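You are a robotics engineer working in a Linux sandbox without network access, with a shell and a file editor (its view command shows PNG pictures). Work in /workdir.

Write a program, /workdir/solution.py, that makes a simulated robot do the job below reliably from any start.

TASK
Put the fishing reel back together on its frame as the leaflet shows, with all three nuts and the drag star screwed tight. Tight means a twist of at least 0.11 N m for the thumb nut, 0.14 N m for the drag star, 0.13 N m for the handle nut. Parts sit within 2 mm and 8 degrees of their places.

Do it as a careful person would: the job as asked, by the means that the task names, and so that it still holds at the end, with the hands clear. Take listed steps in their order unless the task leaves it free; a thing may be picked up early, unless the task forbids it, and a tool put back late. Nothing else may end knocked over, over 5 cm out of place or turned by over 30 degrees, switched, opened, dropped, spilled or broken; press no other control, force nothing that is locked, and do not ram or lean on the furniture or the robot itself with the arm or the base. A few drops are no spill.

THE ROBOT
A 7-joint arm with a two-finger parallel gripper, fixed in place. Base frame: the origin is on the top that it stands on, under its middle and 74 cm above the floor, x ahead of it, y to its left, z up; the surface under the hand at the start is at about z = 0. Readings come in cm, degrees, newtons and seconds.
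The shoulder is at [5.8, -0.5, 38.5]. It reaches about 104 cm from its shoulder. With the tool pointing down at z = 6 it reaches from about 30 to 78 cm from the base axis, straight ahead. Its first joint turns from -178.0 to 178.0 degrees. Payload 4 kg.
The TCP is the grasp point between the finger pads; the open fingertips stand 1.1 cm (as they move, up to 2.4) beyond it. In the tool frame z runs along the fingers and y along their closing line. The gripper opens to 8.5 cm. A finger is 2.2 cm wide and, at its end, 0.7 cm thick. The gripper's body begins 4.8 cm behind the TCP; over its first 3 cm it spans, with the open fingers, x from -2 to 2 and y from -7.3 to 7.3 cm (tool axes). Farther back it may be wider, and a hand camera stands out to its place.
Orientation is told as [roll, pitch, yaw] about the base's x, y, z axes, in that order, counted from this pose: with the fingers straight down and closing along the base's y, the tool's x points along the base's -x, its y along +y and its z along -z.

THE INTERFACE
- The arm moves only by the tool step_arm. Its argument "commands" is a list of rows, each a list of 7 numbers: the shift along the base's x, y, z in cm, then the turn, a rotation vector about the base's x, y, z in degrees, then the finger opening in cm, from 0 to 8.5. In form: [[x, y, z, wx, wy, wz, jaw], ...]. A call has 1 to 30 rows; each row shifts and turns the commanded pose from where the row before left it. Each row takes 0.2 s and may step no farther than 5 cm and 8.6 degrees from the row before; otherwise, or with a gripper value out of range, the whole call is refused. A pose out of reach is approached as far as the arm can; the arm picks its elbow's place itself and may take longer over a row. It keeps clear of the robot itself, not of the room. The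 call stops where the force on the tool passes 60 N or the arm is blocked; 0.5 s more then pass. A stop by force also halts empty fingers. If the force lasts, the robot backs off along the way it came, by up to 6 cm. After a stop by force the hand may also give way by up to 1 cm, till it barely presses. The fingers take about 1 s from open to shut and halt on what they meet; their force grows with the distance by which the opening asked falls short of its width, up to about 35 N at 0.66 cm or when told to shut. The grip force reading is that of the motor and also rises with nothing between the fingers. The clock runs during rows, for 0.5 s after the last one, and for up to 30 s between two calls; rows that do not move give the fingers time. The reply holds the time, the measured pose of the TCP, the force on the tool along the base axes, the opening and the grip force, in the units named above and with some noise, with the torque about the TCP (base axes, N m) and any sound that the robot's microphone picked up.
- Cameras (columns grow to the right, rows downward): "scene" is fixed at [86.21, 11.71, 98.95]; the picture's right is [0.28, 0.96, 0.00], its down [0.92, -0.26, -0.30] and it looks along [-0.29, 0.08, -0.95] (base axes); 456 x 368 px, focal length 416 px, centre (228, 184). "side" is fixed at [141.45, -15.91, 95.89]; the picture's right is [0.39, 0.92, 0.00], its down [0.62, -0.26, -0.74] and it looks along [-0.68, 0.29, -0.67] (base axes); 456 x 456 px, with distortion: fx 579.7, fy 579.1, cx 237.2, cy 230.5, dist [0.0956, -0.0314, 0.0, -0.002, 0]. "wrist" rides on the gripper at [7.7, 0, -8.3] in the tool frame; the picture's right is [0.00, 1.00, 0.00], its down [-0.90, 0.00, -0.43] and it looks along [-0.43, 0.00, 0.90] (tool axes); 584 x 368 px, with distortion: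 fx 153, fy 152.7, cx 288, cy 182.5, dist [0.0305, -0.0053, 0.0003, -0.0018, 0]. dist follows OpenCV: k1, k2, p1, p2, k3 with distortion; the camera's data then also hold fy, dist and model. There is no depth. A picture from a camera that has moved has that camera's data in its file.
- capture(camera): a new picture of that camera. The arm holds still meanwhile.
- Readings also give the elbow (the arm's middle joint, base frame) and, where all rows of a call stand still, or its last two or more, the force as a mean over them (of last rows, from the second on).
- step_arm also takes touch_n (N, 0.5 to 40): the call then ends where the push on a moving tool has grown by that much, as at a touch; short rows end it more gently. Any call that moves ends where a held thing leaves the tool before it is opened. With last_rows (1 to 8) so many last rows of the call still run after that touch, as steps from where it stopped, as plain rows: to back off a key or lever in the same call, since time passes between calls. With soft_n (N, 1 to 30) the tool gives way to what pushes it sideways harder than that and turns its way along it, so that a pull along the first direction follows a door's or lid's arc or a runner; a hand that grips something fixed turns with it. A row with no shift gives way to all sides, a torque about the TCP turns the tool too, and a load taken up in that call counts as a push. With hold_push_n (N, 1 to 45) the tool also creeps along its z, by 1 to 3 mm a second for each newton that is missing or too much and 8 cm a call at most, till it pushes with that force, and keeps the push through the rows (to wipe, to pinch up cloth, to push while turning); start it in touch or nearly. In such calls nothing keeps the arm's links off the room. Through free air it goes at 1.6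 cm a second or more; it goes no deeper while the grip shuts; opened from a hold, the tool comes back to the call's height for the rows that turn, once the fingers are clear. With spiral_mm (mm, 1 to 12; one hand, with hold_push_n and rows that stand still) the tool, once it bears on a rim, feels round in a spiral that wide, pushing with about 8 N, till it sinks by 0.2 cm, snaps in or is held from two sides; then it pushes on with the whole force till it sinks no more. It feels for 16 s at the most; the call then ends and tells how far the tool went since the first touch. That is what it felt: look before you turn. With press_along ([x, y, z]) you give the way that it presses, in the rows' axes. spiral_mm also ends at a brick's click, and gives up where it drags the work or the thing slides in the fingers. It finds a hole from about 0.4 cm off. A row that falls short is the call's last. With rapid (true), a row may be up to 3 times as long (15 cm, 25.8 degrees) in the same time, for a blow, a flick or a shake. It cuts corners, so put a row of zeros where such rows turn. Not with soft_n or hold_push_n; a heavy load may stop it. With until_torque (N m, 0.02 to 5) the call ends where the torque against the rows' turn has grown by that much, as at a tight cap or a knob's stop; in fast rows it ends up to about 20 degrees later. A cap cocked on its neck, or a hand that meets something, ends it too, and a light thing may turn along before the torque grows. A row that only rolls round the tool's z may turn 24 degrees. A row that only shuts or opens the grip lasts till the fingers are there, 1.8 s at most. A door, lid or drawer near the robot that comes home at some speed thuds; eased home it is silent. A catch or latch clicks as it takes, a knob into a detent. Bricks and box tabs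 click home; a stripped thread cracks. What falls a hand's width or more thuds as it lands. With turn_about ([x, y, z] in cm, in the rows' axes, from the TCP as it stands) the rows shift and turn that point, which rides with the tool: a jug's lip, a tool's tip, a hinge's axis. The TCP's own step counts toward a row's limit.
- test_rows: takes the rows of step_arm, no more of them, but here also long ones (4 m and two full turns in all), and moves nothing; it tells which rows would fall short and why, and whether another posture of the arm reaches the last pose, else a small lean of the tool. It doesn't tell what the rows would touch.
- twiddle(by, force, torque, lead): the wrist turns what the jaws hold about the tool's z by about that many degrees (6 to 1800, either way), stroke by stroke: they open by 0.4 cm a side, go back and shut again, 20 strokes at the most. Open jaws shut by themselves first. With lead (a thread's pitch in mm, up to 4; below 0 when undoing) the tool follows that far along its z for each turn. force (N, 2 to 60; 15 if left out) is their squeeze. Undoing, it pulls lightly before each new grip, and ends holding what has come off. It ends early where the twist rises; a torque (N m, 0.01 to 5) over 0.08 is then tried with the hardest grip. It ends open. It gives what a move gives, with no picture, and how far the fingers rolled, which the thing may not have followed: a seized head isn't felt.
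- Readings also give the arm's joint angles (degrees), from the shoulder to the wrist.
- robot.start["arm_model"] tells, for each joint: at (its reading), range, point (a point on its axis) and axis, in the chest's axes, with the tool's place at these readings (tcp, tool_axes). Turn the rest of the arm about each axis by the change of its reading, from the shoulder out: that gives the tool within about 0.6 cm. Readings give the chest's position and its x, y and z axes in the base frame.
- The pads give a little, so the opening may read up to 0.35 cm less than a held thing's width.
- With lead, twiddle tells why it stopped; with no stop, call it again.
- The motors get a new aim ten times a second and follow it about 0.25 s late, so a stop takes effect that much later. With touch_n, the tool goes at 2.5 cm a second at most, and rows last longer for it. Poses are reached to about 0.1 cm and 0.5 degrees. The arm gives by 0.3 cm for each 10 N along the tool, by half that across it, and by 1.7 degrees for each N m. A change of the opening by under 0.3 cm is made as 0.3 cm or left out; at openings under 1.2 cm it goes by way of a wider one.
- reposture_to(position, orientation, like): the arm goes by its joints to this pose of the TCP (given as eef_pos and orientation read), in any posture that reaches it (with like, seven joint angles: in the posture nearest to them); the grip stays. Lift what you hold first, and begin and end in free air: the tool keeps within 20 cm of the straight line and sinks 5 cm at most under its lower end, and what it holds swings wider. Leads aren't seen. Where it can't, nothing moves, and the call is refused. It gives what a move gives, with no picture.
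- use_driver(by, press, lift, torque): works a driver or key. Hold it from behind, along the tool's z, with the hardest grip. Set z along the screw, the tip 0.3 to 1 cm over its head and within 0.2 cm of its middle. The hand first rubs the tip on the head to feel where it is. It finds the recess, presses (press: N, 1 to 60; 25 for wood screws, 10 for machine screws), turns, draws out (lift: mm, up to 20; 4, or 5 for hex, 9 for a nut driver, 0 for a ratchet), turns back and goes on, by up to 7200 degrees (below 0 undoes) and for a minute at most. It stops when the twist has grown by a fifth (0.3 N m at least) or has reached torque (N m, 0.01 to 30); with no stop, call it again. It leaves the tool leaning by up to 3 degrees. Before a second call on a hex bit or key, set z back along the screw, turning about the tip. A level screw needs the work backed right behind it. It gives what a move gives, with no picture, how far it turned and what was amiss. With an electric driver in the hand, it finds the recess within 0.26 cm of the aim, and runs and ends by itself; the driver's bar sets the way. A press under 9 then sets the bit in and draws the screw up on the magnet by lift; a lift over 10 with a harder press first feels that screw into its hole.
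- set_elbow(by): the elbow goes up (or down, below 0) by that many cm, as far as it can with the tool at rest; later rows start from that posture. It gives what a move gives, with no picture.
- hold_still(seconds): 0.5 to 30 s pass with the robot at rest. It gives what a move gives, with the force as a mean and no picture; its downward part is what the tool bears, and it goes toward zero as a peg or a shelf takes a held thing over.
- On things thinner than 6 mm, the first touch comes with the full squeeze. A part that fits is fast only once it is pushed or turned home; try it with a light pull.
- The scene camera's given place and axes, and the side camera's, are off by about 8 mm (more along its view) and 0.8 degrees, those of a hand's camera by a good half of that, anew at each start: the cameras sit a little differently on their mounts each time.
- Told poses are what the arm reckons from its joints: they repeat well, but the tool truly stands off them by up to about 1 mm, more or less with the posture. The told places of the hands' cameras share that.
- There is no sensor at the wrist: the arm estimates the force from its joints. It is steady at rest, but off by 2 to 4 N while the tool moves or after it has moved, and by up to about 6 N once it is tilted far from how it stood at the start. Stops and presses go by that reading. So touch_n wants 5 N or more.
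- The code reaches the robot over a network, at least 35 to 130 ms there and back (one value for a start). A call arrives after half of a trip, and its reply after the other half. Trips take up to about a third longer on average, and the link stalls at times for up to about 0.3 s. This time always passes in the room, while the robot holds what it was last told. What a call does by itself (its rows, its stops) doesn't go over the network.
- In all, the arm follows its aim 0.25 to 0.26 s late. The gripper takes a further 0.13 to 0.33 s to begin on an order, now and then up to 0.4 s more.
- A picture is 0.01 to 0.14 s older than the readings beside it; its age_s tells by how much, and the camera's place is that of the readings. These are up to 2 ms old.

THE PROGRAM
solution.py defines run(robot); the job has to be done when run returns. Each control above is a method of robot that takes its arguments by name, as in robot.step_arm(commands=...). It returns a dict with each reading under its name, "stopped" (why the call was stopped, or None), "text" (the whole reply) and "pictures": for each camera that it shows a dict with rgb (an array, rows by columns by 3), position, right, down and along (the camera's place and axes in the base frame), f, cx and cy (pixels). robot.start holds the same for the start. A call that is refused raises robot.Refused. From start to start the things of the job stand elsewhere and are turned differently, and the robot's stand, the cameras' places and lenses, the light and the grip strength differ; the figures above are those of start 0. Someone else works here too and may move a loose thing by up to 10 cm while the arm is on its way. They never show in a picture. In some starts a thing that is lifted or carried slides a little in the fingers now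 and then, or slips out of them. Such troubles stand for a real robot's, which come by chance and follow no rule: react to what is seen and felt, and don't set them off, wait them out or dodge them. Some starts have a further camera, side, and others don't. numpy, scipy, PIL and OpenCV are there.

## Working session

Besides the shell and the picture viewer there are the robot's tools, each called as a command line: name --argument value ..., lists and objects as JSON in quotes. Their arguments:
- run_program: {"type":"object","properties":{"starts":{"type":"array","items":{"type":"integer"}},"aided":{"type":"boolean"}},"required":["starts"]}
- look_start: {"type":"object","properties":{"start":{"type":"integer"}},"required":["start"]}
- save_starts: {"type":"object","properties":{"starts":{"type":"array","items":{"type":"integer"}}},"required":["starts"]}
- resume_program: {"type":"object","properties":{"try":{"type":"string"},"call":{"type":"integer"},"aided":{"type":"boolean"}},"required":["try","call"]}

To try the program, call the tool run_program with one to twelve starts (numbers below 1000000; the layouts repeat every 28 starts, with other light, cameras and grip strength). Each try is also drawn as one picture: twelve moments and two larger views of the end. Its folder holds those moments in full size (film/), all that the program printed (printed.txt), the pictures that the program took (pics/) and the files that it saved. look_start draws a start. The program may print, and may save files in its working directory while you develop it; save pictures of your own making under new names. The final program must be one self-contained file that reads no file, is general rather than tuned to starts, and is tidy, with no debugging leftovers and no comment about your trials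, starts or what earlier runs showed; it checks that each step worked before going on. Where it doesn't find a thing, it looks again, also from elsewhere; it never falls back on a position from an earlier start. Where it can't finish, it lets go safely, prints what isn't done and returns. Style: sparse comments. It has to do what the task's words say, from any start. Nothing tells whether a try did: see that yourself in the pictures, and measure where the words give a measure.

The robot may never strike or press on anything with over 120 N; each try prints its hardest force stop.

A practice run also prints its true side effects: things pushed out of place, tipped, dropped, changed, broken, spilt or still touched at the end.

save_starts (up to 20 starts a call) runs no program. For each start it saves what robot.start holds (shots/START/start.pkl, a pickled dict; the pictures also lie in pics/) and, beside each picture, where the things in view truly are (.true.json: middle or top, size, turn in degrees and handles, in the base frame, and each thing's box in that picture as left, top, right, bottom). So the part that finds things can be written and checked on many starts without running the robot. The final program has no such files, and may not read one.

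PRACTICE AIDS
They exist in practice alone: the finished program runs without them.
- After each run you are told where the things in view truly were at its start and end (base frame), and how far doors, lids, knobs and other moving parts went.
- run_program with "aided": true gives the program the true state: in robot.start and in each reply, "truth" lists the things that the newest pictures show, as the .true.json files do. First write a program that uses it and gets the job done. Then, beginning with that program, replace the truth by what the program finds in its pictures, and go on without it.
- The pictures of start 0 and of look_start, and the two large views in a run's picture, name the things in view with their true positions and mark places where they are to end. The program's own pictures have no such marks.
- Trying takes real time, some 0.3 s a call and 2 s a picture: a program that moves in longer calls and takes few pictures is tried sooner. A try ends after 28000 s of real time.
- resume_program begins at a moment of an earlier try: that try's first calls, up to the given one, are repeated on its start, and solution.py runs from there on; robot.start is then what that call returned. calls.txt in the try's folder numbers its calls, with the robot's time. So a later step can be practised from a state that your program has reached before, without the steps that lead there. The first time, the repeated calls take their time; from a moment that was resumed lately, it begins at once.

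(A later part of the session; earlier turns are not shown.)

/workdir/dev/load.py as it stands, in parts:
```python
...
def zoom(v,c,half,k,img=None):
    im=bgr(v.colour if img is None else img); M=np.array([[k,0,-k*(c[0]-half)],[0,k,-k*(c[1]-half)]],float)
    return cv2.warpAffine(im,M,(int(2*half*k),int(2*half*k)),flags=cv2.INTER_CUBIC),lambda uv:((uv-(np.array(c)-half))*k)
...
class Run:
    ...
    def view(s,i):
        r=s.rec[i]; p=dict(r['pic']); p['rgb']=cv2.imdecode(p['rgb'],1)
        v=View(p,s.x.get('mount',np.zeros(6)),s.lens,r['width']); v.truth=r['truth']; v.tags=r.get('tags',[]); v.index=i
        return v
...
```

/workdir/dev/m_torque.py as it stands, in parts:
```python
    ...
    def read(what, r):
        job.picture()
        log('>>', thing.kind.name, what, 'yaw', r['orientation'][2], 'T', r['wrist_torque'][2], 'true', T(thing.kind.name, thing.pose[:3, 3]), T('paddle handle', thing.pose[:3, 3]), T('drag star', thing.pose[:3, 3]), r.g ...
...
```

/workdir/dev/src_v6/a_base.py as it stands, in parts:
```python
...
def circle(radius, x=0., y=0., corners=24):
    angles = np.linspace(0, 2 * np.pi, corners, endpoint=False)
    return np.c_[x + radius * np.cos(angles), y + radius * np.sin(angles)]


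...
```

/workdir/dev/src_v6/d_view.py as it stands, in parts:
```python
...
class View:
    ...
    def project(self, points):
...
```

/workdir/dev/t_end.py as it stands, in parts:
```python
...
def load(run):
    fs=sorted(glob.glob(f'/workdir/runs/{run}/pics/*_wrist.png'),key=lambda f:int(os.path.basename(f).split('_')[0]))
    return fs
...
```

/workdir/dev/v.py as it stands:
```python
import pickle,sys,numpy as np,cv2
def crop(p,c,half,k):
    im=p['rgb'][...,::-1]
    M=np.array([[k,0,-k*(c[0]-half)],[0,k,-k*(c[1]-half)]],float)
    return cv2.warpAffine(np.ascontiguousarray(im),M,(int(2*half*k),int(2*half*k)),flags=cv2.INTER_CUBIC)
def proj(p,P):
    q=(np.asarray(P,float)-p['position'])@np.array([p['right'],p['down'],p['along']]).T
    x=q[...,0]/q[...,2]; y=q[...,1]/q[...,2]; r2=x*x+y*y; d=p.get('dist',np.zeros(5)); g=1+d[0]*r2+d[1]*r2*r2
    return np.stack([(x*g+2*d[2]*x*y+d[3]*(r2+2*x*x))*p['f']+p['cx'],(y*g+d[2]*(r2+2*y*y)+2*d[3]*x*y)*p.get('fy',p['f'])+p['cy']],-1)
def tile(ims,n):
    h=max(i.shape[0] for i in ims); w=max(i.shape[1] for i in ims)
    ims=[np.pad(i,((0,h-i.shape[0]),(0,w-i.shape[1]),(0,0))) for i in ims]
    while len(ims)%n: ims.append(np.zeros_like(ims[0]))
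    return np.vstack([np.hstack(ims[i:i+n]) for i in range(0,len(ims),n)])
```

run_program --starts '[208,209,210,211,212,213,214,215,216,217,218,219]'

```text
start 208: the program ran to its end; ended at 1542 s after 481 calls; force stops 0; side effects: none; picture: runs/030_start208/film.png
truly, at the start (base frame, cm): line spool middle [50.0, 37.9, 4.1], turned -82.0 degrees; bridge plate middle [19.5, 52.7, 3.7], turned -90.0 degrees; pinion middle [34.4, 37.3, 0.7], turned -146.0 degrees; main gear middle [48.8, 18.4, 0.5], turned 157.0 degrees; drag washer middle [16.1, 34.6, 1.7], turned 15.0 degrees; drag sleeve middle [72.8, 11.7, 1.4], turned -71.0 degrees; side cover middle [47.4, 8.4, 1.9], turned 61.0 degrees; paddle handle middle [78.0, 38.5, 1.6], turned -128.0 degrees; thumb nut middle [86.6, 15.6, 0.8], turned -136.0 degrees; thumb nut middle [62.6, 23.8, 0.8], turned -8.0 degrees; drag star middle [60.0, 31.2, 0.5], turned 175.0 degrees; handle nut middle [32.0, 24.0, 0.9], turned -78.0 degrees; spool block middle [26.0, 37.0, 0.7], turned 0.0 degrees; leaflet middle [49.3, 61.5, 13.3], turned -6.0 degrees; washer peg middle [16.1, 34.6, 1.1], turned 15.0 degrees
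truly, at the end (base frame, cm): line spool middle [45.0, 29.0, 6.6], turned -112.0 degrees; bridge plate middle [44.9, 28.6, 12.1], turned 0.0 degrees; pinion middle [45.0, 28.9, 9.6], turned -86.0 degrees; main gear middle [44.9, 26.2, 9.4], turned 96.0 degrees; drag washer middle [44.9, 26.2, 10.1], turned -1.0 degrees; drag sleeve middle [45.0, 26.3, 11.6], turned -56.0 degrees; side cover middle [45.0, 28.6, 10.7], turned -1.0 degrees; paddle handle middle [45.0, 26.3, 15.5], turned -1.0 degrees; thumb nut middle [48.6, 29.6, 12.0], turned 175.0 degrees; thumb nut middle [41.5, 29.6, 12.0], turned -80.0 degrees; drag star middle [44.9, 26.2, 13.5], turned 180.0 degrees; handle nut middle [44.9, 26.2, 15.3], turned -130.0 degrees; spool block middle [26.0, 37.0, 0.7], turned 0.0 degrees; washer peg middle [16.1, 34.6, 1.1], turned 15.0 degrees
Trying again, as the thumb nut slid in the fingers.
The reel is assembled, with its nuts and the drag star tight.

start 209: the program ran to its end; ended at 1562 s after 510 calls; force stops 0; side effects: none; picture: runs/030_start209/film.png
truly, at the start (base frame, cm): line spool middle [37.4, 42.8, 4.1], turned -70.0 degrees; bridge plate middle [-0.7, 37.2, 3.7], turned 79.0 degrees; pinion middle [29.8, 18.9, 0.7], turned -57.0 degrees; main gear middle [28.8, 41.7, 0.5], turned 137.0 degrees; drag washer middle [16.8, 34.7, 1.7], turned -1.0 degrees; drag sleeve middle [72.9, 38.7, 1.4], turned -50.0 degrees; side cover middle [59.8, 39.5, 1.9], turned 7.0 degrees; paddle handle middle [61.4, 9.2, 1.6], turned 68.0 degrees; thumb nut middle [44.1, 22.7, 0.8], turned 89.0 degrees; thumb nut middle [52.6, 26.0, 0.8], turned -100.0 degrees; drag star middle [67.2, 19.1, 0.5], turned -174.0 degrees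; handle nut middle [32.8, 26.5, 0.9], turned -169.0 degrees
truly, at the end (base frame, cm): line spool middle [40.0, 34.0, 6.6], turned -115.0 degrees; bridge plate middle [40.0, 33.6, 12.1], turned 0.0 degrees; pinion middle [40.0, 34.0, 9.6], turned 17.0 degrees; main gear middle [40.1, 31.2, 9.4], turned 137.0 degrees; drag washer middle [40.0, 31.2, 10.1], turned -12.0 degrees; drag sleeve middle [40.1, 31.3, 11.6], turned -20.0 degrees; side cover middle [40.0, 33.6, 10.7], turned 0.0 degrees; paddle handle middle [40.1, 31.3, 15.5], turned 180.0 degrees; thumb nut middle [36.5, 34.6, 12.0], turned 28.0 degrees; thumb nut middle [43.6, 34.6, 12.0], turned -128.0 degrees; drag star middle [40.0, 31.2, 13.5], turned -150.0 degrees; handle nut middle [40.0, 31.2, 15.3], turned -176.0 degrees; spool block middle [21.0, 42.0, 0.7], turned 0.0 degrees; washer peg middle [16.8, 34.7, 1.1], turned -1.0 degrees; leaflet middle [49.5, 64.6, 13.3], turned 3.0 degrees
Trying again, as the thumb nut has moved.
The reel is assembled, with its nuts and the drag star tight.

start 210: the program ran to its end; ended at 1555 s after 521 calls; force stops 0; side effects: none; picture: runs/030_start210/film.png
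truly, at the start (base frame, cm): line spool middle [38.3, 30.0, 4.1], turned -60.0 degrees; bridge plate middle [39.8, 17.9, 3.7], turned -135.0 degrees; pinion middle [43.3, 42.3, 0.7], turned 156.0 degrees; main gear middle [27.9, 12.8, 0.5], turned -149.0 degrees; drag washer middle [22.6, 36.0, 1.7], turned 22.0 degrees; drag sleeve middle [48.2, 48.0, 1.4], turned 94.0 degrees; side cover middle [68.3, 19.9, 1.9], turned -4.0 degrees; paddle handle middle [71.5, 43.8, 1.6], turned 23.0 degrees; thumb nut middle [37.8, 37.3, 0.8], turned 53.0 degrees; thumb nut middle [52.0, 41.6, 0.8], turned 51.0 degrees; drag star middle [82.8, 16.8, 0.5], turned -130.0 degrees; handle nut middle [79.2, 24.4, 0.9], turned -62.0 degrees
truly, at the end (base frame, cm): line spool middle [49.9, 34.0, 6.6], turned -91.0 degrees; bridge plate middle [49.9, 33.6, 12.1], turned 0.0 degrees; pinion middle [49.9, 34.0, 9.6], turned 130.0 degrees; main gear middle [50.0, 31.2, 9.4], turned -90.0 degrees; drag washer middle [49.9, 31.3, 10.1], turned 17.0 degrees; drag sleeve middle [49.9, 31.3, 11.6], turned 80.0 degrees; side cover middle [50.0, 33.6, 10.7], turned 1.0 degrees; paddle handle middle [49.9, 31.2, 15.5], turned -1.0 degrees; thumb nut middle [46.5, 34.6, 12.0], turned -21.0 degrees; thumb nut middle [53.6, 34.6, 12.0], turned -1.0 degrees; drag star middle [49.9, 31.3, 13.5], turned -120.0 degrees; handle nut middle [49.9, 31.3, 15.3], turned -50.0 degrees; spool block middle [31.0, 42.0, 0.7], turned 0.0 degrees; washer peg middle [22.6, 36.0, 1.1], turned 22.0 degrees
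The reel is assembled, with its nuts and the drag star tight.

start 211: the program ran to its end; ended at 1518 s after 457 calls; force stops 0; side effects: none; picture: runs/030_start211/film.png
truly, at the start (base frame, cm): line spool middle [53.6, 35.3, 4.1], turned 89.0 degrees; bridge plate middle [15.3, 34.4, 3.7], turned -152.0 degrees; pinion middle [39.4, 40.0, 0.7], turned -158.0 degrees; main gear middle [38.9, 32.6, 0.5], turned 170.0 degrees; drag washer middle [13.7, 22.4, 1.7], turned 15.0 degrees; drag sleeve middle [84.6, 21.5, 1.4], turned 45.0 degrees; side cover middle [57.0, -1.1, 1.9], turned 72.0 degrees; paddle handle middle [72.2, 6.5, 1.6], turned -140.0 degrees; thumb nut middle [48.6, 7.5, 0.8], turned 32.0 degrees; thumb nut middle [46.0, 35.6, 0.8], turned 12.0 degrees; drag star middle [71.2, 31.3, 0.5], turned -96.0 degrees; handle nut middle [29.8, 14.8, 0.9], turned 17.0 degrees; leaflet middle [49.5, 55.4, 13.3], turned 5.0 degrees; spool block middle [31.0, 32.0, 0.7], turned 0.0 degrees
truly, at the end (base frame, cm): line spool middle [50.0, 24.0, 6.6], turned 75.0 degrees; bridge plate middle [50.0, 23.5, 12.1], turned 0.0 degrees; pinion middle [50.0, 24.0, 9.6], turned 35.0 degrees; main gear middle [50.0, 21.2, 9.4], turned -145.0 degrees; drag washer middle [50.0, 21.2, 10.1], turned 2.0 degrees; drag sleeve middle [50.0, 21.2, 11.6], turned 53.0 degrees; side cover middle [50.0, 23.6, 10.7], turned 0.0 degrees; paddle handle middle [50.0, 21.3, 15.5], turned 180.0 degrees; thumb nut middle [46.5, 24.6, 12.0], turned -15.0 degrees; thumb nut middle [53.6, 24.6, 12.0], turned -36.0 degrees; drag star middle [50.0, 21.2, 13.5], turned -90.0 degrees; handle nut middle [50.0, 21.2, 15.3], turned -27.0 degrees;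 spool block middle [31.0, 32.0, 0.7], turned 0.0 degrees; washer peg middle [13.7, 22.4, 1.1], turned 15.0 degrees; leaflet middle [49.5, 55.4, 13.3], turned 5.0 degrees
The reel is assembled, with its nuts and the drag star tight.

start 212: the program ran to its end; ended at 1514 s after 470 calls; force stops 0; side effects: none; picture: runs/030_start212/film.png
truly, at the start (base frame, cm): line spool middle [44.9, 45.5, 4.1], turned -79.0 degrees; bridge plate middle [39.9, 9.4, 3.7], turned 141.0 degrees; pinion middle [20.6, 43.1, 0.7], turned -134.0 degrees; main gear middle [50.1, 21.0, 0.5], turned -94.0 degrees; drag washer middle [19.7, 31.7, 1.7], turned -36.0 degrees; drag sleeve middle [57.3, 22.2, 1.4], turned 104.0 degrees; side cover middle [57.6, 47.2, 1.9], turned 2.0 degrees; paddle handle middle [82.1, 21.8, 1.6], turned 155.0 degrees; thumb nut middle [38.8, 38.4, 0.8], turned -143.0 degrees; thumb nut middle [77.7, 39.5, 0.8], turned 72.0 degrees; drag star middle [69.4, 23.1, 0.5], turned -158.0 degrees; handle nut middle [67.9, 57.0, 0.9], turned 22.0 degrees; washer peg middle [19.7, 31.7, 1.1], turned -36.0 degrees; spool block middle [31.0, 42.0, 0.7], turned 0.0 degrees
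truly, at the end (base frame, cm): line spool middle [50.0, 34.0, 6.6], turned -109.0 degrees; bridge plate middle [50.0, 33.6, 12.1], turned 0.0 degrees; pinion middle [50.0, 34.0, 9.6], turned -118.0 degrees; main gear middle [49.9, 31.2, 9.4], turned -31.0 degrees; drag washer middle [50.0, 31.3, 10.1], turned -48.0 degrees; drag sleeve middle [50.0, 31.2, 11.6], turned 98.0 degrees; side cover middle [50.0, 33.6, 10.7], turned 1.0 degrees; paddle handle middle [50.0, 31.3, 15.5], turned 178.0 degrees; thumb nut middle [46.4, 34.6, 12.0], turned 152.0 degrees; thumb nut middle [53.5, 34.6, 12.0], turned 42.0 degrees; drag star middle [50.0, 31.2, 13.5], turned -150.0 degrees; handle nut middle [50.0, 31.2, 15.3], turned -16.0 degrees; spool block middle [31.0, 42.0, 0.7], turned 0.0 degrees; washer peg middle [19.7, 31.7, 1.1], turned -36.0 degrees; leaflet middle [42.3, 67.5, 13.3], turned 2.0 degrees
Trying again, as the grip missed the pinion.
The reel is assembled, with its nuts and the drag star tight.

start 213: the program ran to its end; ended at 1654 s after 530 calls; force stops 0; side effects: none; picture: runs/030_start213/film.png
truly, at the start (base frame, cm): line spool middle [62.8, 49.3, 4.1], turned -149.0 degrees; bridge plate middle [78.5, 19.4, 3.7], turned 41.0 degrees; pinion middle [40.0, 21.1, 0.7], turned -94.0 degrees; main gear middle [40.3, 47.8, 0.5], turned -77.0 degrees; drag washer middle [78.2, 47.7, 1.7], turned 143.0 degrees; drag sleeve middle [10.4, 37.9, 1.4], turned 81.0 degrees; side cover middle [30.0, 52.2, 1.9], turned -69.0 degrees; paddle handle middle [28.7, 31.1, 1.6], turned 175.0 degrees; thumb nut middle [27.0, 41.1, 0.8], turned 22.0 degrees; thumb nut middle [13.1, 48.7, 0.8], turned 175.0 degrees; drag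 star middle [3.9, 43.8, 0.5], turned 116.0 degrees; handle nut middle [60.3, 35.5, 0.9], turned -136.0 degrees; leaflet middle [41.7, 4.1, 13.3], turned -174.0 degrees; spool block middle [64.0, 28.0, 0.7], turned -180.0 degrees
truly, at the end (base frame, cm): line spool middle [45.0, 36.1, 6.6], turned -164.0 degrees; bridge plate middle [45.1, 36.4, 12.1], turned 179.0 degrees; pinion middle [45.0, 36.1, 9.6], turned 52.0 degrees; main gear middle [45.1, 38.7, 9.4], turned -55.0 degrees; drag washer middle [45.1, 38.7, 10.1], turned -136.0 degrees; drag sleeve middle [45.1, 38.7, 11.6], turned 18.0 degrees; side cover middle [44.9, 36.4, 10.7], turned 179.0 degrees; paddle handle middle [45.0, 38.8, 15.5], turned 179.0 degrees; thumb nut middle [48.5, 35.4, 12.0], turned -78.0 degrees; thumb nut middle [41.4, 35.4, 12.0], turned 92.0 degrees; drag star middle [45.1, 38.7, 13.5], turned 30.0 degrees; handle nut middle [45.1, 38.7, 15.3], turned -161.0 degrees; leaflet middle [41.7, 4.1, 13.3], turned -174.0 degrees; spool block middle [64.0, 28.0, 0.7], turned -180.0 degrees
The pinion slipped out of the fingers; looking for it.
Trying again, as no clear way for the arm.
The reel is assembled, with its nuts and the drag star tight.

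start 214: the program ran to its end; ended at 1901 s after 635 calls; force stops 0; side effects: none; picture: runs/030_start214/film.png
truly, at the start (base frame, cm): line spool middle [33.6, 16.5, 4.1], turned 96.0 degrees; bridge plate middle [16.3, 40.7, 3.7], turned -159.0 degrees; pinion middle [53.5, 9.0, 0.7], turned 127.0 degrees; main gear middle [39.8, 29.4, 0.5], turned 69.0 degrees; drag washer middle [27.7, 26.9, 1.7], turned 8.0 degrees; drag sleeve middle [57.4, 21.6, 1.4], turned -125.0 degrees; side cover middle [68.3, 17.8, 1.9], turned 128.0 degrees; paddle handle middle [67.6, 45.6, 1.6], turned -163.0 degrees; thumb nut middle [80.1, 23.9, 0.8], turned 6.0 degrees; thumb nut middle [47.7, 21.8, 0.8], turned -142.0 degrees; drag star middle [83.6, 35.0, 0.5], turned 44.0 degrees; handle nut middle [56.1, 41.1, 0.9], turned 104.0 degrees
truly, at the end (base frame, cm): line spool middle [55.0, 29.0, 6.6], turned 81.0 degrees; bridge plate middle [54.9, 28.6, 12.1], turned -1.0 degrees; main gear middle [54.9, 26.3, 9.4], turned 124.0 degrees; drag washer middle [54.9, 26.2, 10.1], turned 16.0 degrees; drag sleeve middle [54.9, 26.2, 11.6], turned -85.0 degrees; side cover middle [55.1, 28.6, 10.7], turned 0.0 degrees; paddle handle middle [55.0, 26.2, 15.5], turned 179.0 degrees; thumb nut middle [58.6, 29.6, 12.0], turned -12.0 degrees; thumb nut middle [51.5, 29.6, 12.0], turned -105.0 degrees; drag star middle [54.9, 26.3, 13.5], turned 90.0 degrees; handle nut middle [54.9, 26.3, 15.3], turned 56.0 degrees; spool block middle [36.0, 37.0, 0.7], turned 0.0 degrees; washer peg middle [27.7, 26.9, 1.1], turned 8.0 degrees
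Trying again, as the bridge plate slid in the fingers.
The pinion slipped out of the fingers; looking for it.
The drag sleeve slipped out of the fingers; looking for it.
The side cover slipped out of the fingers; looking for it.
The reel is assembled, with its nuts and the drag star tight.

start 215: the program ran to its end; ended at 1793 s after 569 calls; force stops 0; side effects: none; picture: runs/030_start215/film.png
truly, at the start (base frame, cm): line spool middle [20.0, 34.0, 4.6], turned 12.0 degrees; bridge plate middle [2.6, 42.6, 3.7], turned 116.0 degrees; pinion middle [30.6, 29.3, 0.7], turned 97.0 degrees; main gear middle [34.5, 21.5, 0.5], turned -74.0 degrees; drag washer middle [17.4, 18.0, 1.7], turned -37.0 degrees; drag sleeve middle [39.0, 49.0, 1.4], turned -22.0 degrees; side cover middle [51.3, 46.3, 1.9], turned 163.0 degrees; paddle handle middle [53.8, 19.9, 1.6], turned 141.0 degrees; thumb nut middle [42.5, 42.7, 0.8], turned 83.0 degrees; thumb nut middle [57.0, 30.9, 0.8], turned 56.0 degrees; drag star middle [64.7, 23.9, 0.5], turned 161.0 degrees; handle nut middle [25.1, 49.0, 0.9], turned -29.0 degrees; spool block middle [20.0, 34.0, 0.7], turned 12.0 degrees; leaflet middle [40.0, 63.9, 13.3], turned 0.0 degrees; washer peg middle [17.4, 18.0, 1.1], turned -37.0 degrees
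truly, at the end (base frame, cm): line spool middle [39.9, 34.0, 6.6], turned -45.0 degrees; bridge plate middle [39.9, 33.6, 12.1], turned -1.0 degrees; pinion middle [39.9, 34.0, 9.6], turned 54.0 degrees; main gear middle [39.9, 31.2, 9.4], turned -20.0 degrees; drag washer middle [39.9, 31.3, 10.1], turned -29.0 degrees; drag sleeve middle [40.0, 31.3, 11.6], turned -38.0 degrees; side cover middle [40.0, 33.6, 10.7], turned 0.0 degrees; paddle handle middle [40.0, 31.3, 15.5], turned 180.0 degrees; thumb nut middle [36.4, 34.6, 12.0], turned 116.0 degrees; thumb nut middle [43.5, 34.6, 12.0], turned 29.0 degrees; drag star middle [39.9, 31.3, 13.5], turned -180.0 degrees; handle nut middle [39.9, 31.3, 15.3], turned -88.0 degrees; spool block middle [20.0, 34.1, 0.7], turned 12.0 degrees; washer peg middle [17.4, 18.0, 1.1], turned -37.0 degrees; leaflet middle [40.0, 63.9, 13.3], turned 0.0 degrees
Trying again, as the side cover slid in the fingers.
The paddle handle slipped out of the fingers; looking for it.
Trying again, as the grip missed the paddle handle.
The paddle handle slipped out of the fingers; looking for it.
The reel is assembled, with its nuts and the drag star tight.

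start 216: the program ran to its end; ended at 1661 s after 521 calls; force stops 1, the hardest at 72 N; side effects: none; picture: runs/030_start216/film.png
truly, at the start (base frame, cm): line spool middle [43.6, 57.4, 4.1], turned -136.0 degrees; bridge plate middle [18.9, 29.5, 3.7], turned 10.0 degrees; pinion middle [44.8, 32.5, 0.7], turned 22.0 degrees; main gear middle [33.6, 45.2, 0.5], turned -62.0 degrees; drag washer middle [22.4, 49.1, 1.7], turned -109.0 degrees; drag sleeve middle [25.2, 15.0, 1.4], turned 16.0 degrees; side cover middle [43.4, 0.8, 1.9], turned 60.0 degrees; paddle handle middle [34.4, 12.5, 1.6], turned -3.0 degrees; thumb nut middle [37.4, 37.2, 0.8], turned 39.0 degrees; thumb nut middle [36.9, -14.4, 0.8], turned -58.0 degrees; drag star middle [28.3, -0.1, 0.5], turned 79.0 degrees; handle nut middle [46.4, 27.4, 0.9], turned 77.0 degrees; washer peg middle [22.4, 49.1, 1.1], turned -109.0 degrees
truly, at the end (base frame, cm): line spool middle [34.0, 24.9, 6.6], turned -121.0 degrees; bridge plate middle [33.6, 24.9, 12.1], turned -91.0 degrees; pinion middle [34.0, 24.9, 9.6], turned 7.0 degrees; main gear middle [31.3, 25.0, 9.4], turned -123.0 degrees; drag washer middle [31.3, 25.0, 10.1], turned -150.0 degrees; drag sleeve middle [31.3, 24.9, 11.6], turned 52.0 degrees; side cover middle [33.6, 25.0, 10.7], turned -91.0 degrees; paddle handle middle [31.2, 25.0, 15.5], turned 89.0 degrees; thumb nut middle [34.6, 28.5, 12.0], turned -11.0 degrees; thumb nut middle [34.6, 21.4, 12.0], turned 21.0 degrees; drag star middle [31.3, 25.0, 13.5], turned 135.0 degrees; handle nut middle [31.3, 25.0, 15.3], turned 52.0 degrees; washer peg middle [22.4, 49.1, 1.1], turned -109.0 degrees; spool block middle [41.7, 43.9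, 0.7], turned -85.0 degrees; leaflet middle [57.2, 35.5, 13.3], turned -79.0 degrees
Trying again, as the thumb nut has moved.
Trying again, as the thumb nut has moved.
Trying again, as there is no way to take hold of the thumb nut.
The reel is assembled, with its nuts and the drag star tight.

start 217: the program ran to its end; ended at 1505 s after 473 calls; force stops 0; side effects: none; picture: runs/030_start217/film.png
truly, at the start (base frame, cm): line spool middle [53.9, 25.4, 4.1], turned -11.0 degrees; bridge plate middle [18.4, 23.0, 3.7], turned -159.0 degrees; pinion middle [45.4, 8.7, 0.7], turned -121.0 degrees; main gear middle [50.8, 0.4, 0.5], turned -54.0 degrees; drag washer middle [29.2, 11.6, 1.7], turned 12.0 degrees; drag sleeve middle [71.9, 9.9, 1.4], turned 3.0 degrees; side cover middle [75.0, 21.1, 1.9], turned 85.0 degrees; paddle handle middle [87.9, 3.7, 1.6], turned 138.0 degrees; thumb nut middle [68.5, 1.6, 0.8], turned 15.0 degrees; thumb nut middle [78.7, 8.3, 0.8], turned -146.0 degrees; drag star middle [75.5, -13.0, 0.5], turned 18.0 degrees; handle nut middle [62.0, 24.3, 0.9], turned -5.0 degrees; washer peg middle [29.2, 11.6, 1.1], turned 12.0 degrees
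truly, at the end (base frame, cm): line spool middle [55.0, 14.0, 6.6], turned -26.0 degrees; bridge plate middle [55.0, 13.6, 12.1], turned -1.0 degrees; pinion middle [55.0, 14.0, 9.6], turned -163.0 degrees; main gear middle [54.9, 11.2, 9.4], turned 35.0 degrees; drag washer middle [55.0, 11.2, 10.1], turned 73.0 degrees; drag sleeve middle [55.0, 11.3, 11.6], turned 0.0 degrees; side cover middle [55.0, 13.7, 10.7], turned 0.0 degrees; paddle handle middle [55.0, 11.3, 15.5], turned 0.0 degrees; thumb nut middle [51.5, 14.6, 12.0], turned -15.0 degrees; thumb nut middle [58.6, 14.6, 12.0], turned -157.0 degrees; drag star middle [55.0, 11.2, 13.5], turned 46.0 degrees; handle nut middle [55.0, 11.2, 15.3], turned -40.0 degrees; spool block middle [36.0, 22.0, 0.7], turned 0.0 degrees; washer peg middle [29.2, 11.6, 1.1], turned 12.0 degrees; leaflet middle [52.0, 44.0, 13.3], turned 3.0 degrees
The reel is assembled, with its nuts and the drag star tight.

start 218: the program ran to its end; ended at 1645 s after 525 calls; force stops 0; side effects: none; picture: runs/030_start218/film.png
truly, at the start (base frame, cm): line spool middle [1.2, 37.9, 4.1], turned 149.0 degrees; bridge plate middle [33.9, 16.0, 3.7], turned -50.0 degrees; pinion middle [36.5, 35.9, 0.7], turned -80.0 degrees; main gear middle [34.1, 30.0, 0.5], turned -78.0 degrees; drag washer middle [22.6, 25.2, 1.7], turned -29.0 degrees; drag sleeve middle [51.7, 9.4, 1.4], turned 80.0 degrees; side cover middle [69.9, 34.8, 1.9], turned 108.0 degrees; paddle handle middle [46.1, 42.9, 1.6], turned -17.0 degrees; thumb nut middle [49.5, 19.3, 0.8], turned 157.0 degrees; thumb nut middle [78.5, 37.5, 0.8], turned -104.0 degrees; drag star middle [62.4, 16.4, 0.5], turned 65.0 degrees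; handle nut middle [46.7, 35.8, 0.9], turned -81.0 degrees
truly, at the end (base frame, cm): line spool middle [45.0, 29.0, 6.6], turned 29.0 degrees; bridge plate middle [44.9, 28.6, 12.1], turned 0.0 degrees; pinion middle [45.0, 28.9, 9.6], turned -51.0 degrees; main gear middle [44.9, 26.2, 9.4], turned -161.0 degrees; drag washer middle [45.0, 26.3, 10.1], turned -31.0 degrees; drag sleeve middle [45.0, 26.3, 11.6], turned 95.0 degrees; side cover middle [45.0, 28.6, 10.7], turned 0.0 degrees; paddle handle middle [45.0, 26.2, 15.5], turned -1.0 degrees; thumb nut middle [41.5, 29.6, 12.0], turned 146.0 degrees; thumb nut middle [48.6, 29.6, 12.0], turned -110.0 degrees; drag star middle [45.0, 26.2, 13.5], turned 89.0 degrees; handle nut middle [45.0, 26.2, 15.3], turned -132.0 degrees; washer peg middle [22.6, 25.2, 1.1], turned -29.0 degrees; spool block middle [26.0, 37.0, 0.7], turned 0.0 degrees; leaflet middle [47.6, 60.7, 13.3], turned 8.0 degrees
Trying again, as the line spool slid in the fingers.
Trying again, as the pinion has moved.
Trying again, as the side cover slid in the fingers.
The reel is assembled, with its nuts and the drag star tight.

start 219: the program ran to its end; ended at 1836 s after 569 calls; force stops 0; side effects: none; picture: runs/030_start219/film.png
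truly, at the start (base frame, cm): line spool middle [67.0, -21.4, 4.1], turned 171.0 degrees; bridge plate middle [70.7, -36.7, 3.7], turned -37.0 degrees; pinion middle [64.7, -10.1, 0.7], turned -108.0 degrees; main gear middle [76.4, -10.0, 0.5], turned -25.0 degrees; drag washer middle [77.4, -29.5, 1.7], turned 158.0 degrees; drag sleeve middle [30.3, 2.3, 1.4], turned 17.0 degrees; side cover middle [63.1, 8.3, 1.9], turned 136.0 degrees; paddle handle middle [25.8, 14.1, 1.6], turned -10.0 degrees; thumb nut middle [57.9, -12.1, 0.8], turned 115.0 degrees; thumb nut middle [42.3, 30.5, 0.8], turned 156.0 degrees; drag star middle [43.5, 21.6, 0.5], turned 19.0 degrees; handle nut middle [37.4, 0.2, 0.9], turned 119.0 degrees; leaflet middle [30.5, -25.6, 13.3], turned 138.0 degrees; spool block middle [58.0, -25.5, 0.7], turned 135.0 degrees; washer peg middle [77.4, -29.5, 1.1], turned 158.0 degrees
truly, at the end (base frame, cm): line spool middle [50.2, -6.4, 6.6], turned 161.0 degrees; bridge plate middle [50.5, -6.1, 12.1], turned 135.0 degrees; pinion middle [50.2, -6.4, 9.6], turned -51.0 degrees; main gear middle [52.1, -4.5, 9.4], turned 45.0 degrees; drag washer middle [52.1, -4.5, 10.1], turned -119.0 degrees; drag sleeve middle [52.1, -4.5, 11.6], turned -68.0 degrees; side cover middle [50.5, -6.2, 10.7], turned 135.0 degrees; paddle handle middle [52.1, -4.4, 15.5], turned -46.0 degrees; thumb nut middle [47.3, -4.3, 12.0], turned 85.0 degrees; thumb nut middle [52.3, -9.3, 12.0], turned 22.0 degrees; drag star middle [52.1, -4.5, 13.5], turned -15.0 degrees; handle nut middle [52.1, -4.5, 15.3], turned 66.0 degrees; leaflet middle [30.5, -25.6, 13.3], turned 138.0 degrees; spool block middle [58.0, -25.5, 0.7], turned 135.0 degrees
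The drag sleeve slipped out of the fingers; looking for it.
Trying again, as the drag sleeve has moved.
The drag sleeve slipped out of the fingers; looking for it.
The reel is assembled, with its nuts and the drag star tight.
```

```bash
cd /workdir; for s in $(seq 208 219); do echo -n "$s: "; grep -h 'HANDLE' runs/030_start$s/log.txt | cut -d']' -f2- | tr '\n' '|'; echo; done; grep -n 'stopped' runs/030_start216/log.txt | grep -v 'as much as was asked\|twid' | cut -c1-400; grep -v '   \. ' runs/030_start216/log.txt | sed -E 's/ r[0-9]+\]/]/' | awk '/DONE side cover/{f=1} f' | head -40 | cut -c1-220
```

```text
208:  HANDLE [-0.04  0.06 -0.12] -0.189 3| HANDLE [-0.04  0.05 -0.13] -0.728 3|
209:  HANDLE [ 0.08  0.04 -0.02] 0.318 3| HANDLE [ 0.04  0.04 -0.03] 0.859 3| HANDLE [ 0.06  0.05 -0.09] -0.08 3|
210:  HANDLE [-0.07  0.15 -0.14] -0.184 3| HANDLE [-0.06 -0.03 -0.12] -0.236 3| HANDLE [-0.08 -0.03 -0.13] -0.688 3|
211:  HANDLE [-0.01 -0.01 -0.09] 0.315 3| HANDLE [ 0.01 -0.02 -0.11] -0.044 3|
212:  HANDLE [-0.05  0.03 -0.14] -0.033 3| HANDLE [-0.05  0.03 -0.16] -2.236 3|
213:  HANDLE [-0.02  0.01 -0.15] -0.086 3| HANDLE [-0.01 -0.01 -0.16] -0.884 3|
214:  HANDLE [-0.1   0.01 -0.11] -0.315 3| HANDLE [-0.02 -0.03 -0.14] -0.43 3| HANDLE [-0.04 -0.02 -0.16] -1.257 3|
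215:  HANDLE [-0.05 -0.01 -0.07] 0.196 3| HANDLE [-0.03 -0.01 -0.1 ] -0.423 3|
216:  HANDLE [ 0.03  0.12 -0.13] -0.219 3| HANDLE [ 0.03 -0.03 -0.05] 0.167 3| HANDLE [ 0.03 -0.02 -0.14] -0.601 3|
217:  HANDLE [ 0.01  0.04 -0.06] 0.284 3| HANDLE [ 0.03  0.03 -0.14] -0.171 3|
218:  HANDLE [-0.   -0.07 -0.11] -0.56 3| HANDLE [ 0.01 -0.08 -0.14] -1.297 3|
219:  HANDLE [ 0.06  0.01 -0.07] -0.082 3| HANDLE [ 0.06  0.01 -0.11] -0.857 3|
257:[490s #224 p50 r976]    . repo 0  p [65.05, 34.01, 28.21] o [31.2, -9.6, -74.2] F [-1.0, -0.6, -3.2] w 0.04 g 0.5 q [41, 40, 5, 80, 28, 36, 51] ['stops so far: 1, the hardest at 72 N', 'stopped: the force on the tool passed its limit at 72 N (the readings are from after the stop); the commanded pose is now the measured one']
296:[601s #259 p57 r1143] KEYS ['stopped', 'text', 't', 'eef_pos', 'orientation', 'force', 'mean force', 'wrist_torque', 'gripper_width', 'grip_force', 'joint angles', 'elbow', 'chest position', 'chest axes', 'stops so far', 'fingers rolled', 'strokes', 'pictures']
[400s #191 p43] DONE side cover
[414s #194 p44] confirm thumb nut [37.47 37.21  0.  ] moved 0.038 up 1.0 score 0.634 1 
[414s #194 p44] grasp thumb nut direct True tilt 0.0 0.0 opening 2.84 of 15 r 48.723
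[422s #197 p45] confirm thumb nut [37.47 37.21  0.  ] moved 0.004 up 1.0 score 0.192 2 
[422s #197 p45] TROUBLE the thumb nut has moved
[428s #201 p47] confirm thumb nut [36.72 37.16  0.4 ] moved 0.749 up 0.669 score 0.258 2 (0, 48, 90, 180)
[428s #201 p47] grasp thumb nut direct True tilt 16.0 32.0 opening 2.84 of 13 r 48.742
[436s #204 p48] confirm thumb nut [36.22 37.54  0.4 ] moved 0.63 up 0.669 score 0.227 2 
[436s #204 p48] TROUBLE the thumb nut has moved
[443s #208 p50] stray thumb nut [39.51 39.93  1.5 ] 0.152
[443s #208 p50] stray thumb nut [37.51 34.73  2.3 ] 0.065
[443s #208 p50] fallen thumb nut [39.51 39.93  1.5 ] (array([40.23, 39.27,  0.88]), 48, 99) (array([40.03, 39.57,  0.62]), 48, 96) (array([41.46, 39.59,  1.95]), 77, 179) 2
[443s #208 p50] confirm thumb nut [41.58 38.91  1.79] moved 0.125 up 0.226 score 0.354 2 
[443s #208 p50] confirm spool block [41.94 43.95  0.  ] moved 0.082 up 1.0 score 0.671 1 
[443s #208 p50] SHOVE thumb nut [41.58 39.61  0.  ] 1.022 [ 7.73 -2.07  0.  ] 24.0
[476s #218 p50] TROUBLE there is no way to take hold of the thumb nut
[476s #218 p50] SEEK thumb nut [49.31 37.54  0.  ] 27
[501s #229 p52] found thumb nut [34.55 41.9   0.4 ] -109.075 0.669
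[510s #233 p54] stray thumb nut [34.44 42.08  1.5 ] 0.468
[510s #233 p54] stray thumb nut [36.04 40.48  0.7 ] 0.098
[510s #233 p54] fallen thumb nut [34.44 42.08  1.5 ] (array([34.47, 42.11,  0.72]), 0, 507) (array([34.47, 42.11,  0.72]), 0, 506) (array([34.47, 42.13,  0.71]), 1, 502) 0
[510s #233 p54] confirm thumb nut [34.47 42.11  0.  ] moved 0.0 up 1.0 score 0.605 2 
[510s #233 p54] confirm spool block [41.64 43.93  0.  ] moved 0.303 up 1.0 score 0.501 1 
[510s #233 p54] grasp thumb nut direct True tilt 0.0 0.0 opening 2.84 of 12 r 50.83
[525s #236 p55] confirm thumb nut [34.5  42.11  0.  ] moved 0.027 up 1.0 score 0.628 2 
[532s #243 p56] gripped thumb nut 1.76 0.118
[539s #248 p57] slide thumb nut 0.031 -0.029 0.0
[543s #250 p57] foot thumb nut -0.02
[601s #259 p57] KEYS ['stopped', 'text', 't', 'eef_pos', 'orientation', 'force', 'mean force', 'wrist_torque', 'gripper_width', 'grip_force', 'joint angles', 'elbow', 'chest position', 'chest axes', 'stops so far', 'fing
[601s #259 p57] twiddled thumb nut 11.64 720.0 0.0
[664s #264 p57] twiddled thumb nut 11.48 720.0 0.0
[726s #269 p57] twiddled thumb nut 11.32 720.0 0.0
[743s #274 p57] twiddled thumb nut 11.314 27.0 0.176
[760s #279 p57] twiddled thumb nut 11.309 22.0 0.275
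[770s #284 p57] twiddled thumb nut 11.3 40.0 0.0
[791s #287 p57] twiddled thumb nut 11.3 2.0 0.275
[792s #288 p57] DONE thumb nut
[801s #291 p58] confirm thumb nut [ 37.02 -14.37   0.  ] moved 0.249 up 1.0 score 0.748 1 
[801s #291 p58] grasp thumb nut direct True tilt 0.0 0.0 opening 2.84 of 12 r 34.175
[806s #294 p59] confirm thumb nut [ 37.01 -14.39   0.  ] moved 0.018 up 1.0 score 0.753 2 
```

```bash
cd /workdir; export OMP_NUM_THREADS=1; rm -f pics/m.png; sed -n '240,268p' runs/030_start216/log.txt | sed -E 's/ r[0-9]+\]/]/' | cut -c1-250; cat > dev/t_216.py <<'EOF'
exec(open('/workdir/dev/load.py').read())
R=Run('030_start216'); ims=[]
for i in (43,44,45,46,47,48):
    v=R.view(i); im,f=zoom(v,v.project(np.array((37.5,38.5,.5))),80,2.6)
    for p,c in (((37.47,37.21,.7),(0,255,0)),((34.47,42.11,.7),(0,255,255)),((41.58,39.6,1.8),(0,0,255))): cv2.circle(im,tuple(f(v.project(np.array(p))).round().astype(int).tolist()),22,c,1)
    ims.append(im)
cv2.imwrite('pics/m.png',tile(ims,3))
print(R.x['leaflet'])
EOF
python dev/t_216.py
```

```text
[458s #209 p50]    . step 1  p [31.01, 47.72, 11.17] o [0.0, 0.0, 170.3] F [-2.3, -1.0, -0.9] w 0.0 g 33.9 q [63, 51, 1, 87, -1, 43, -71] ['mean force: [-2.35, -1.06, -0.72]']
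[464s #210 p50]    . repo 0  p [38.7, 37.76, 10.98] o [-0.1, 23.9, -105.1] F [-2.0, -1.0, -1.5] w 0.0 g 34.2 q [39, 44, -3, 118, 84, -11, -52] 
[464s #211 p50]    . step 1  p [38.77, 37.74, 7.96] o [-0.1, 23.9, -105.1] F [-3.0, -1.5, -1.1] w 0.0 g 34.3 q [44, 48, 5, 118, 71, -18, -40] 
[465s #212 p50]    . step 1  p [38.73, 37.92, 7.49] o [-0.1, 23.9, -105.1] F [-2.1, -0.9, -0.5] w 0.0 g 33.9 q [45, 49, 6, 117, 70, -18, -39] 
[466s #213 p50]    . step 1  p [38.85, 37.89, 7.49] o [0.0, 23.9, -105.1] F [-2.9, -0.7, -0.6] w 0.0 g 33.4 q [45, 49, 6, 117, 70, -18, -39] 
[467s #214 p50]    . step 1  p [38.72, 37.9, 7.49] o [-0.1, 23.9, -105.1] F [-2.6, -1.1, -1.3] w 0.0 g 33.9 q [45, 49, 6, 118, 70, -18, -39] 
[468s #215 p50]    . step 1  p [38.87, 37.9, 7.47] o [-0.1, 24.4, -104.6] F [-2.0, -0.1, -2.2] w 0.0 g 34.2 q [45, 49, 6, 118, 69, -19, -38] 
[470s #216 p50]    . step 4 {'touch_n': 8.0} p [39.3, 39.5, 3.84] o [0.3, 24.3, -104.4] F [-1.4, -1.8, -1.6] w 0.0 g 33.9 q [48, 55, 8, 114, 62, -22, -33] 
[474s #217 p50]    . step 9 {'touch_n': 8.0} p [47.31, 37.3, 3.83] o [0.3, 24.3, -104.5] F [-2.7, -0.6, -0.9] w 0.0 g 33.8 q [36, 56, 4, 104, 91, -19, -53] 
[476s #218 p50]    . step 5  p [46.44, 35.89, 7.5] o [0.4, 24.3, -104.4] F [-2.4, -1.8, -1.2] w 0.0 g 33.6 q [36, 51, 5, 108, 96, -20, -57] 
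[476s #218 p50] TROUBLE there is no way to take hold of the thumb nut
[476s #218 p50] SEEK thumb nut [49.31 37.54  0.  ] 27
[477s #219 p50]    . step 2  p [46.41, 35.81, 13.53] o [0.3, 24.3, -104.5] F [-1.3, -1.4, -1.7] w 0.0 g 32.9 q [41, 43, 13, 108, 110, -26, -74] 
[479s #220 p50]    . step 1  p [46.48, 35.86, 16.48] o [0.4, 24.3, -104.4] F [-2.5, -1.3, -1.7] w 0.0 g 34.1 q [44, 40, 17, 108, 116, -30, -80] 
[480s #221 p50]    . step 1  p [46.5, 35.82, 19.52] o [0.4, 24.4, -104.5] F [-2.1, -1.6, -2.6] w 0.0 g 34.1 q [46, 37, 20, 107, 121, -34, -86] 
[481s #222 p50]    . step 1  p [46.45, 35.91, 22.54] o [0.4, 24.3, -104.4] F [-1.3, -1.4, -1.6] w 0.0 g 33.6 q [49, 34, 24, 105, 125, -37, -92] 
[487s #223 p50]    . repo 0  p [68.61, 37.15, 29.33] o [47.2, 7.0, -80.3] F [-1.4, 0.0, -3.1] w 0.0 g 34.1 q [45, 40, 12, 91, 61, 10, 1] 
[490s #224 p50]    . repo 0  p [65.05, 34.01, 28.21] o [31.2, -9.6, -74.2] F [-1.0, -0.6, -3.2] w 0.04 g 0.5 q [41, 40, 5, 80, 28, 36, 51] ['stops so far: 1, the hardest at 72 N', 'stopped: the force on the tool passed its limit at 72 N (the readings
[491s #225 p50]    . step 3  p [65.06, 34.1, 31.47] o [31.2, -9.5, -74.1] F [-0.6, -0.9, -2.6] w 0.0 g 0.1 q [40, 38, 3, 78, 27, 40, 53] ['stops so far: 1, the hardest at 72 N']
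[495s #226 p50]    . repo 0  p [48.73, 37.09, 18.65] o [0.1, -0.1, -138.8] F [-1.5, -1.2, -1.1] w 0.0 g 0.1 q [41, 47, 0, 78, 0, 56, 0] ['stops so far: 1, the hardest at 72 N']
[501s #228 p51]    . repo 0  p [48.81, 38.1, 18.69] o [-0.1, -0.1, 130.9] F [0.7, -0.7, -0.3] w 0.0 g 0.1 q [43, 47, 2, 76, -2, 57, -89] ['stops so far: 1, the hardest at 72 N']
[501s #229 p52] found thumb nut [34.55 41.9   0.4 ] -109.075 0.669
[508s #230 p52]    . repo 0  p [29.77, 35.68, 11.17] o [0.0, 0.0, -123.6] F [-0.2, -0.1, -0.5] w 0.0 g 0.0 q [56, 42, 0, 110, 1, 28, 0] ['stops so far: 1, the hardest at 72 N']
[510s #232 p53]    . repo 0  p [22.24, 40.68, 11.17] o [0.1, 0.0, -123.6] F [-1.1, -1.1, -0.2] w 0.0 g 0.1 q [68, 42, 0, 108, 0, 29, -12] ['stops so far: 1, the hardest at 72 N']
[510s #233 p54] stray thumb nut [34.44 42.08  1.5 ] 0.468
[510s #233 p54] stray thumb nut [36.04 40.48  0.7 ] 0.098
[510s #233 p54] fallen thumb nut [34.44 42.08  1.5 ] (array([34.47, 42.11,  0.72]), 0, 507) (array([34.47, 42.11,  0.72]), 0, 506) (array([34.47, 42.13,  0.71]), 1, 502) 0
[510s #233 p54] confirm thumb nut [34.47 42.11  0.  ] moved 0.0 up 1.0 score 0.605 2 
[510s #233 p54] confirm spool block [41.64 43.93  0.  ] moved 0.303 up 1.0 score 0.501 1 
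[[ 0.176  0.984  0.    63.506]
 [-0.984  0.176  0.    37.482]
 [ 0.     0.     1.     0.   ]
 [ 0.     0.     0.     1.   ]]
```

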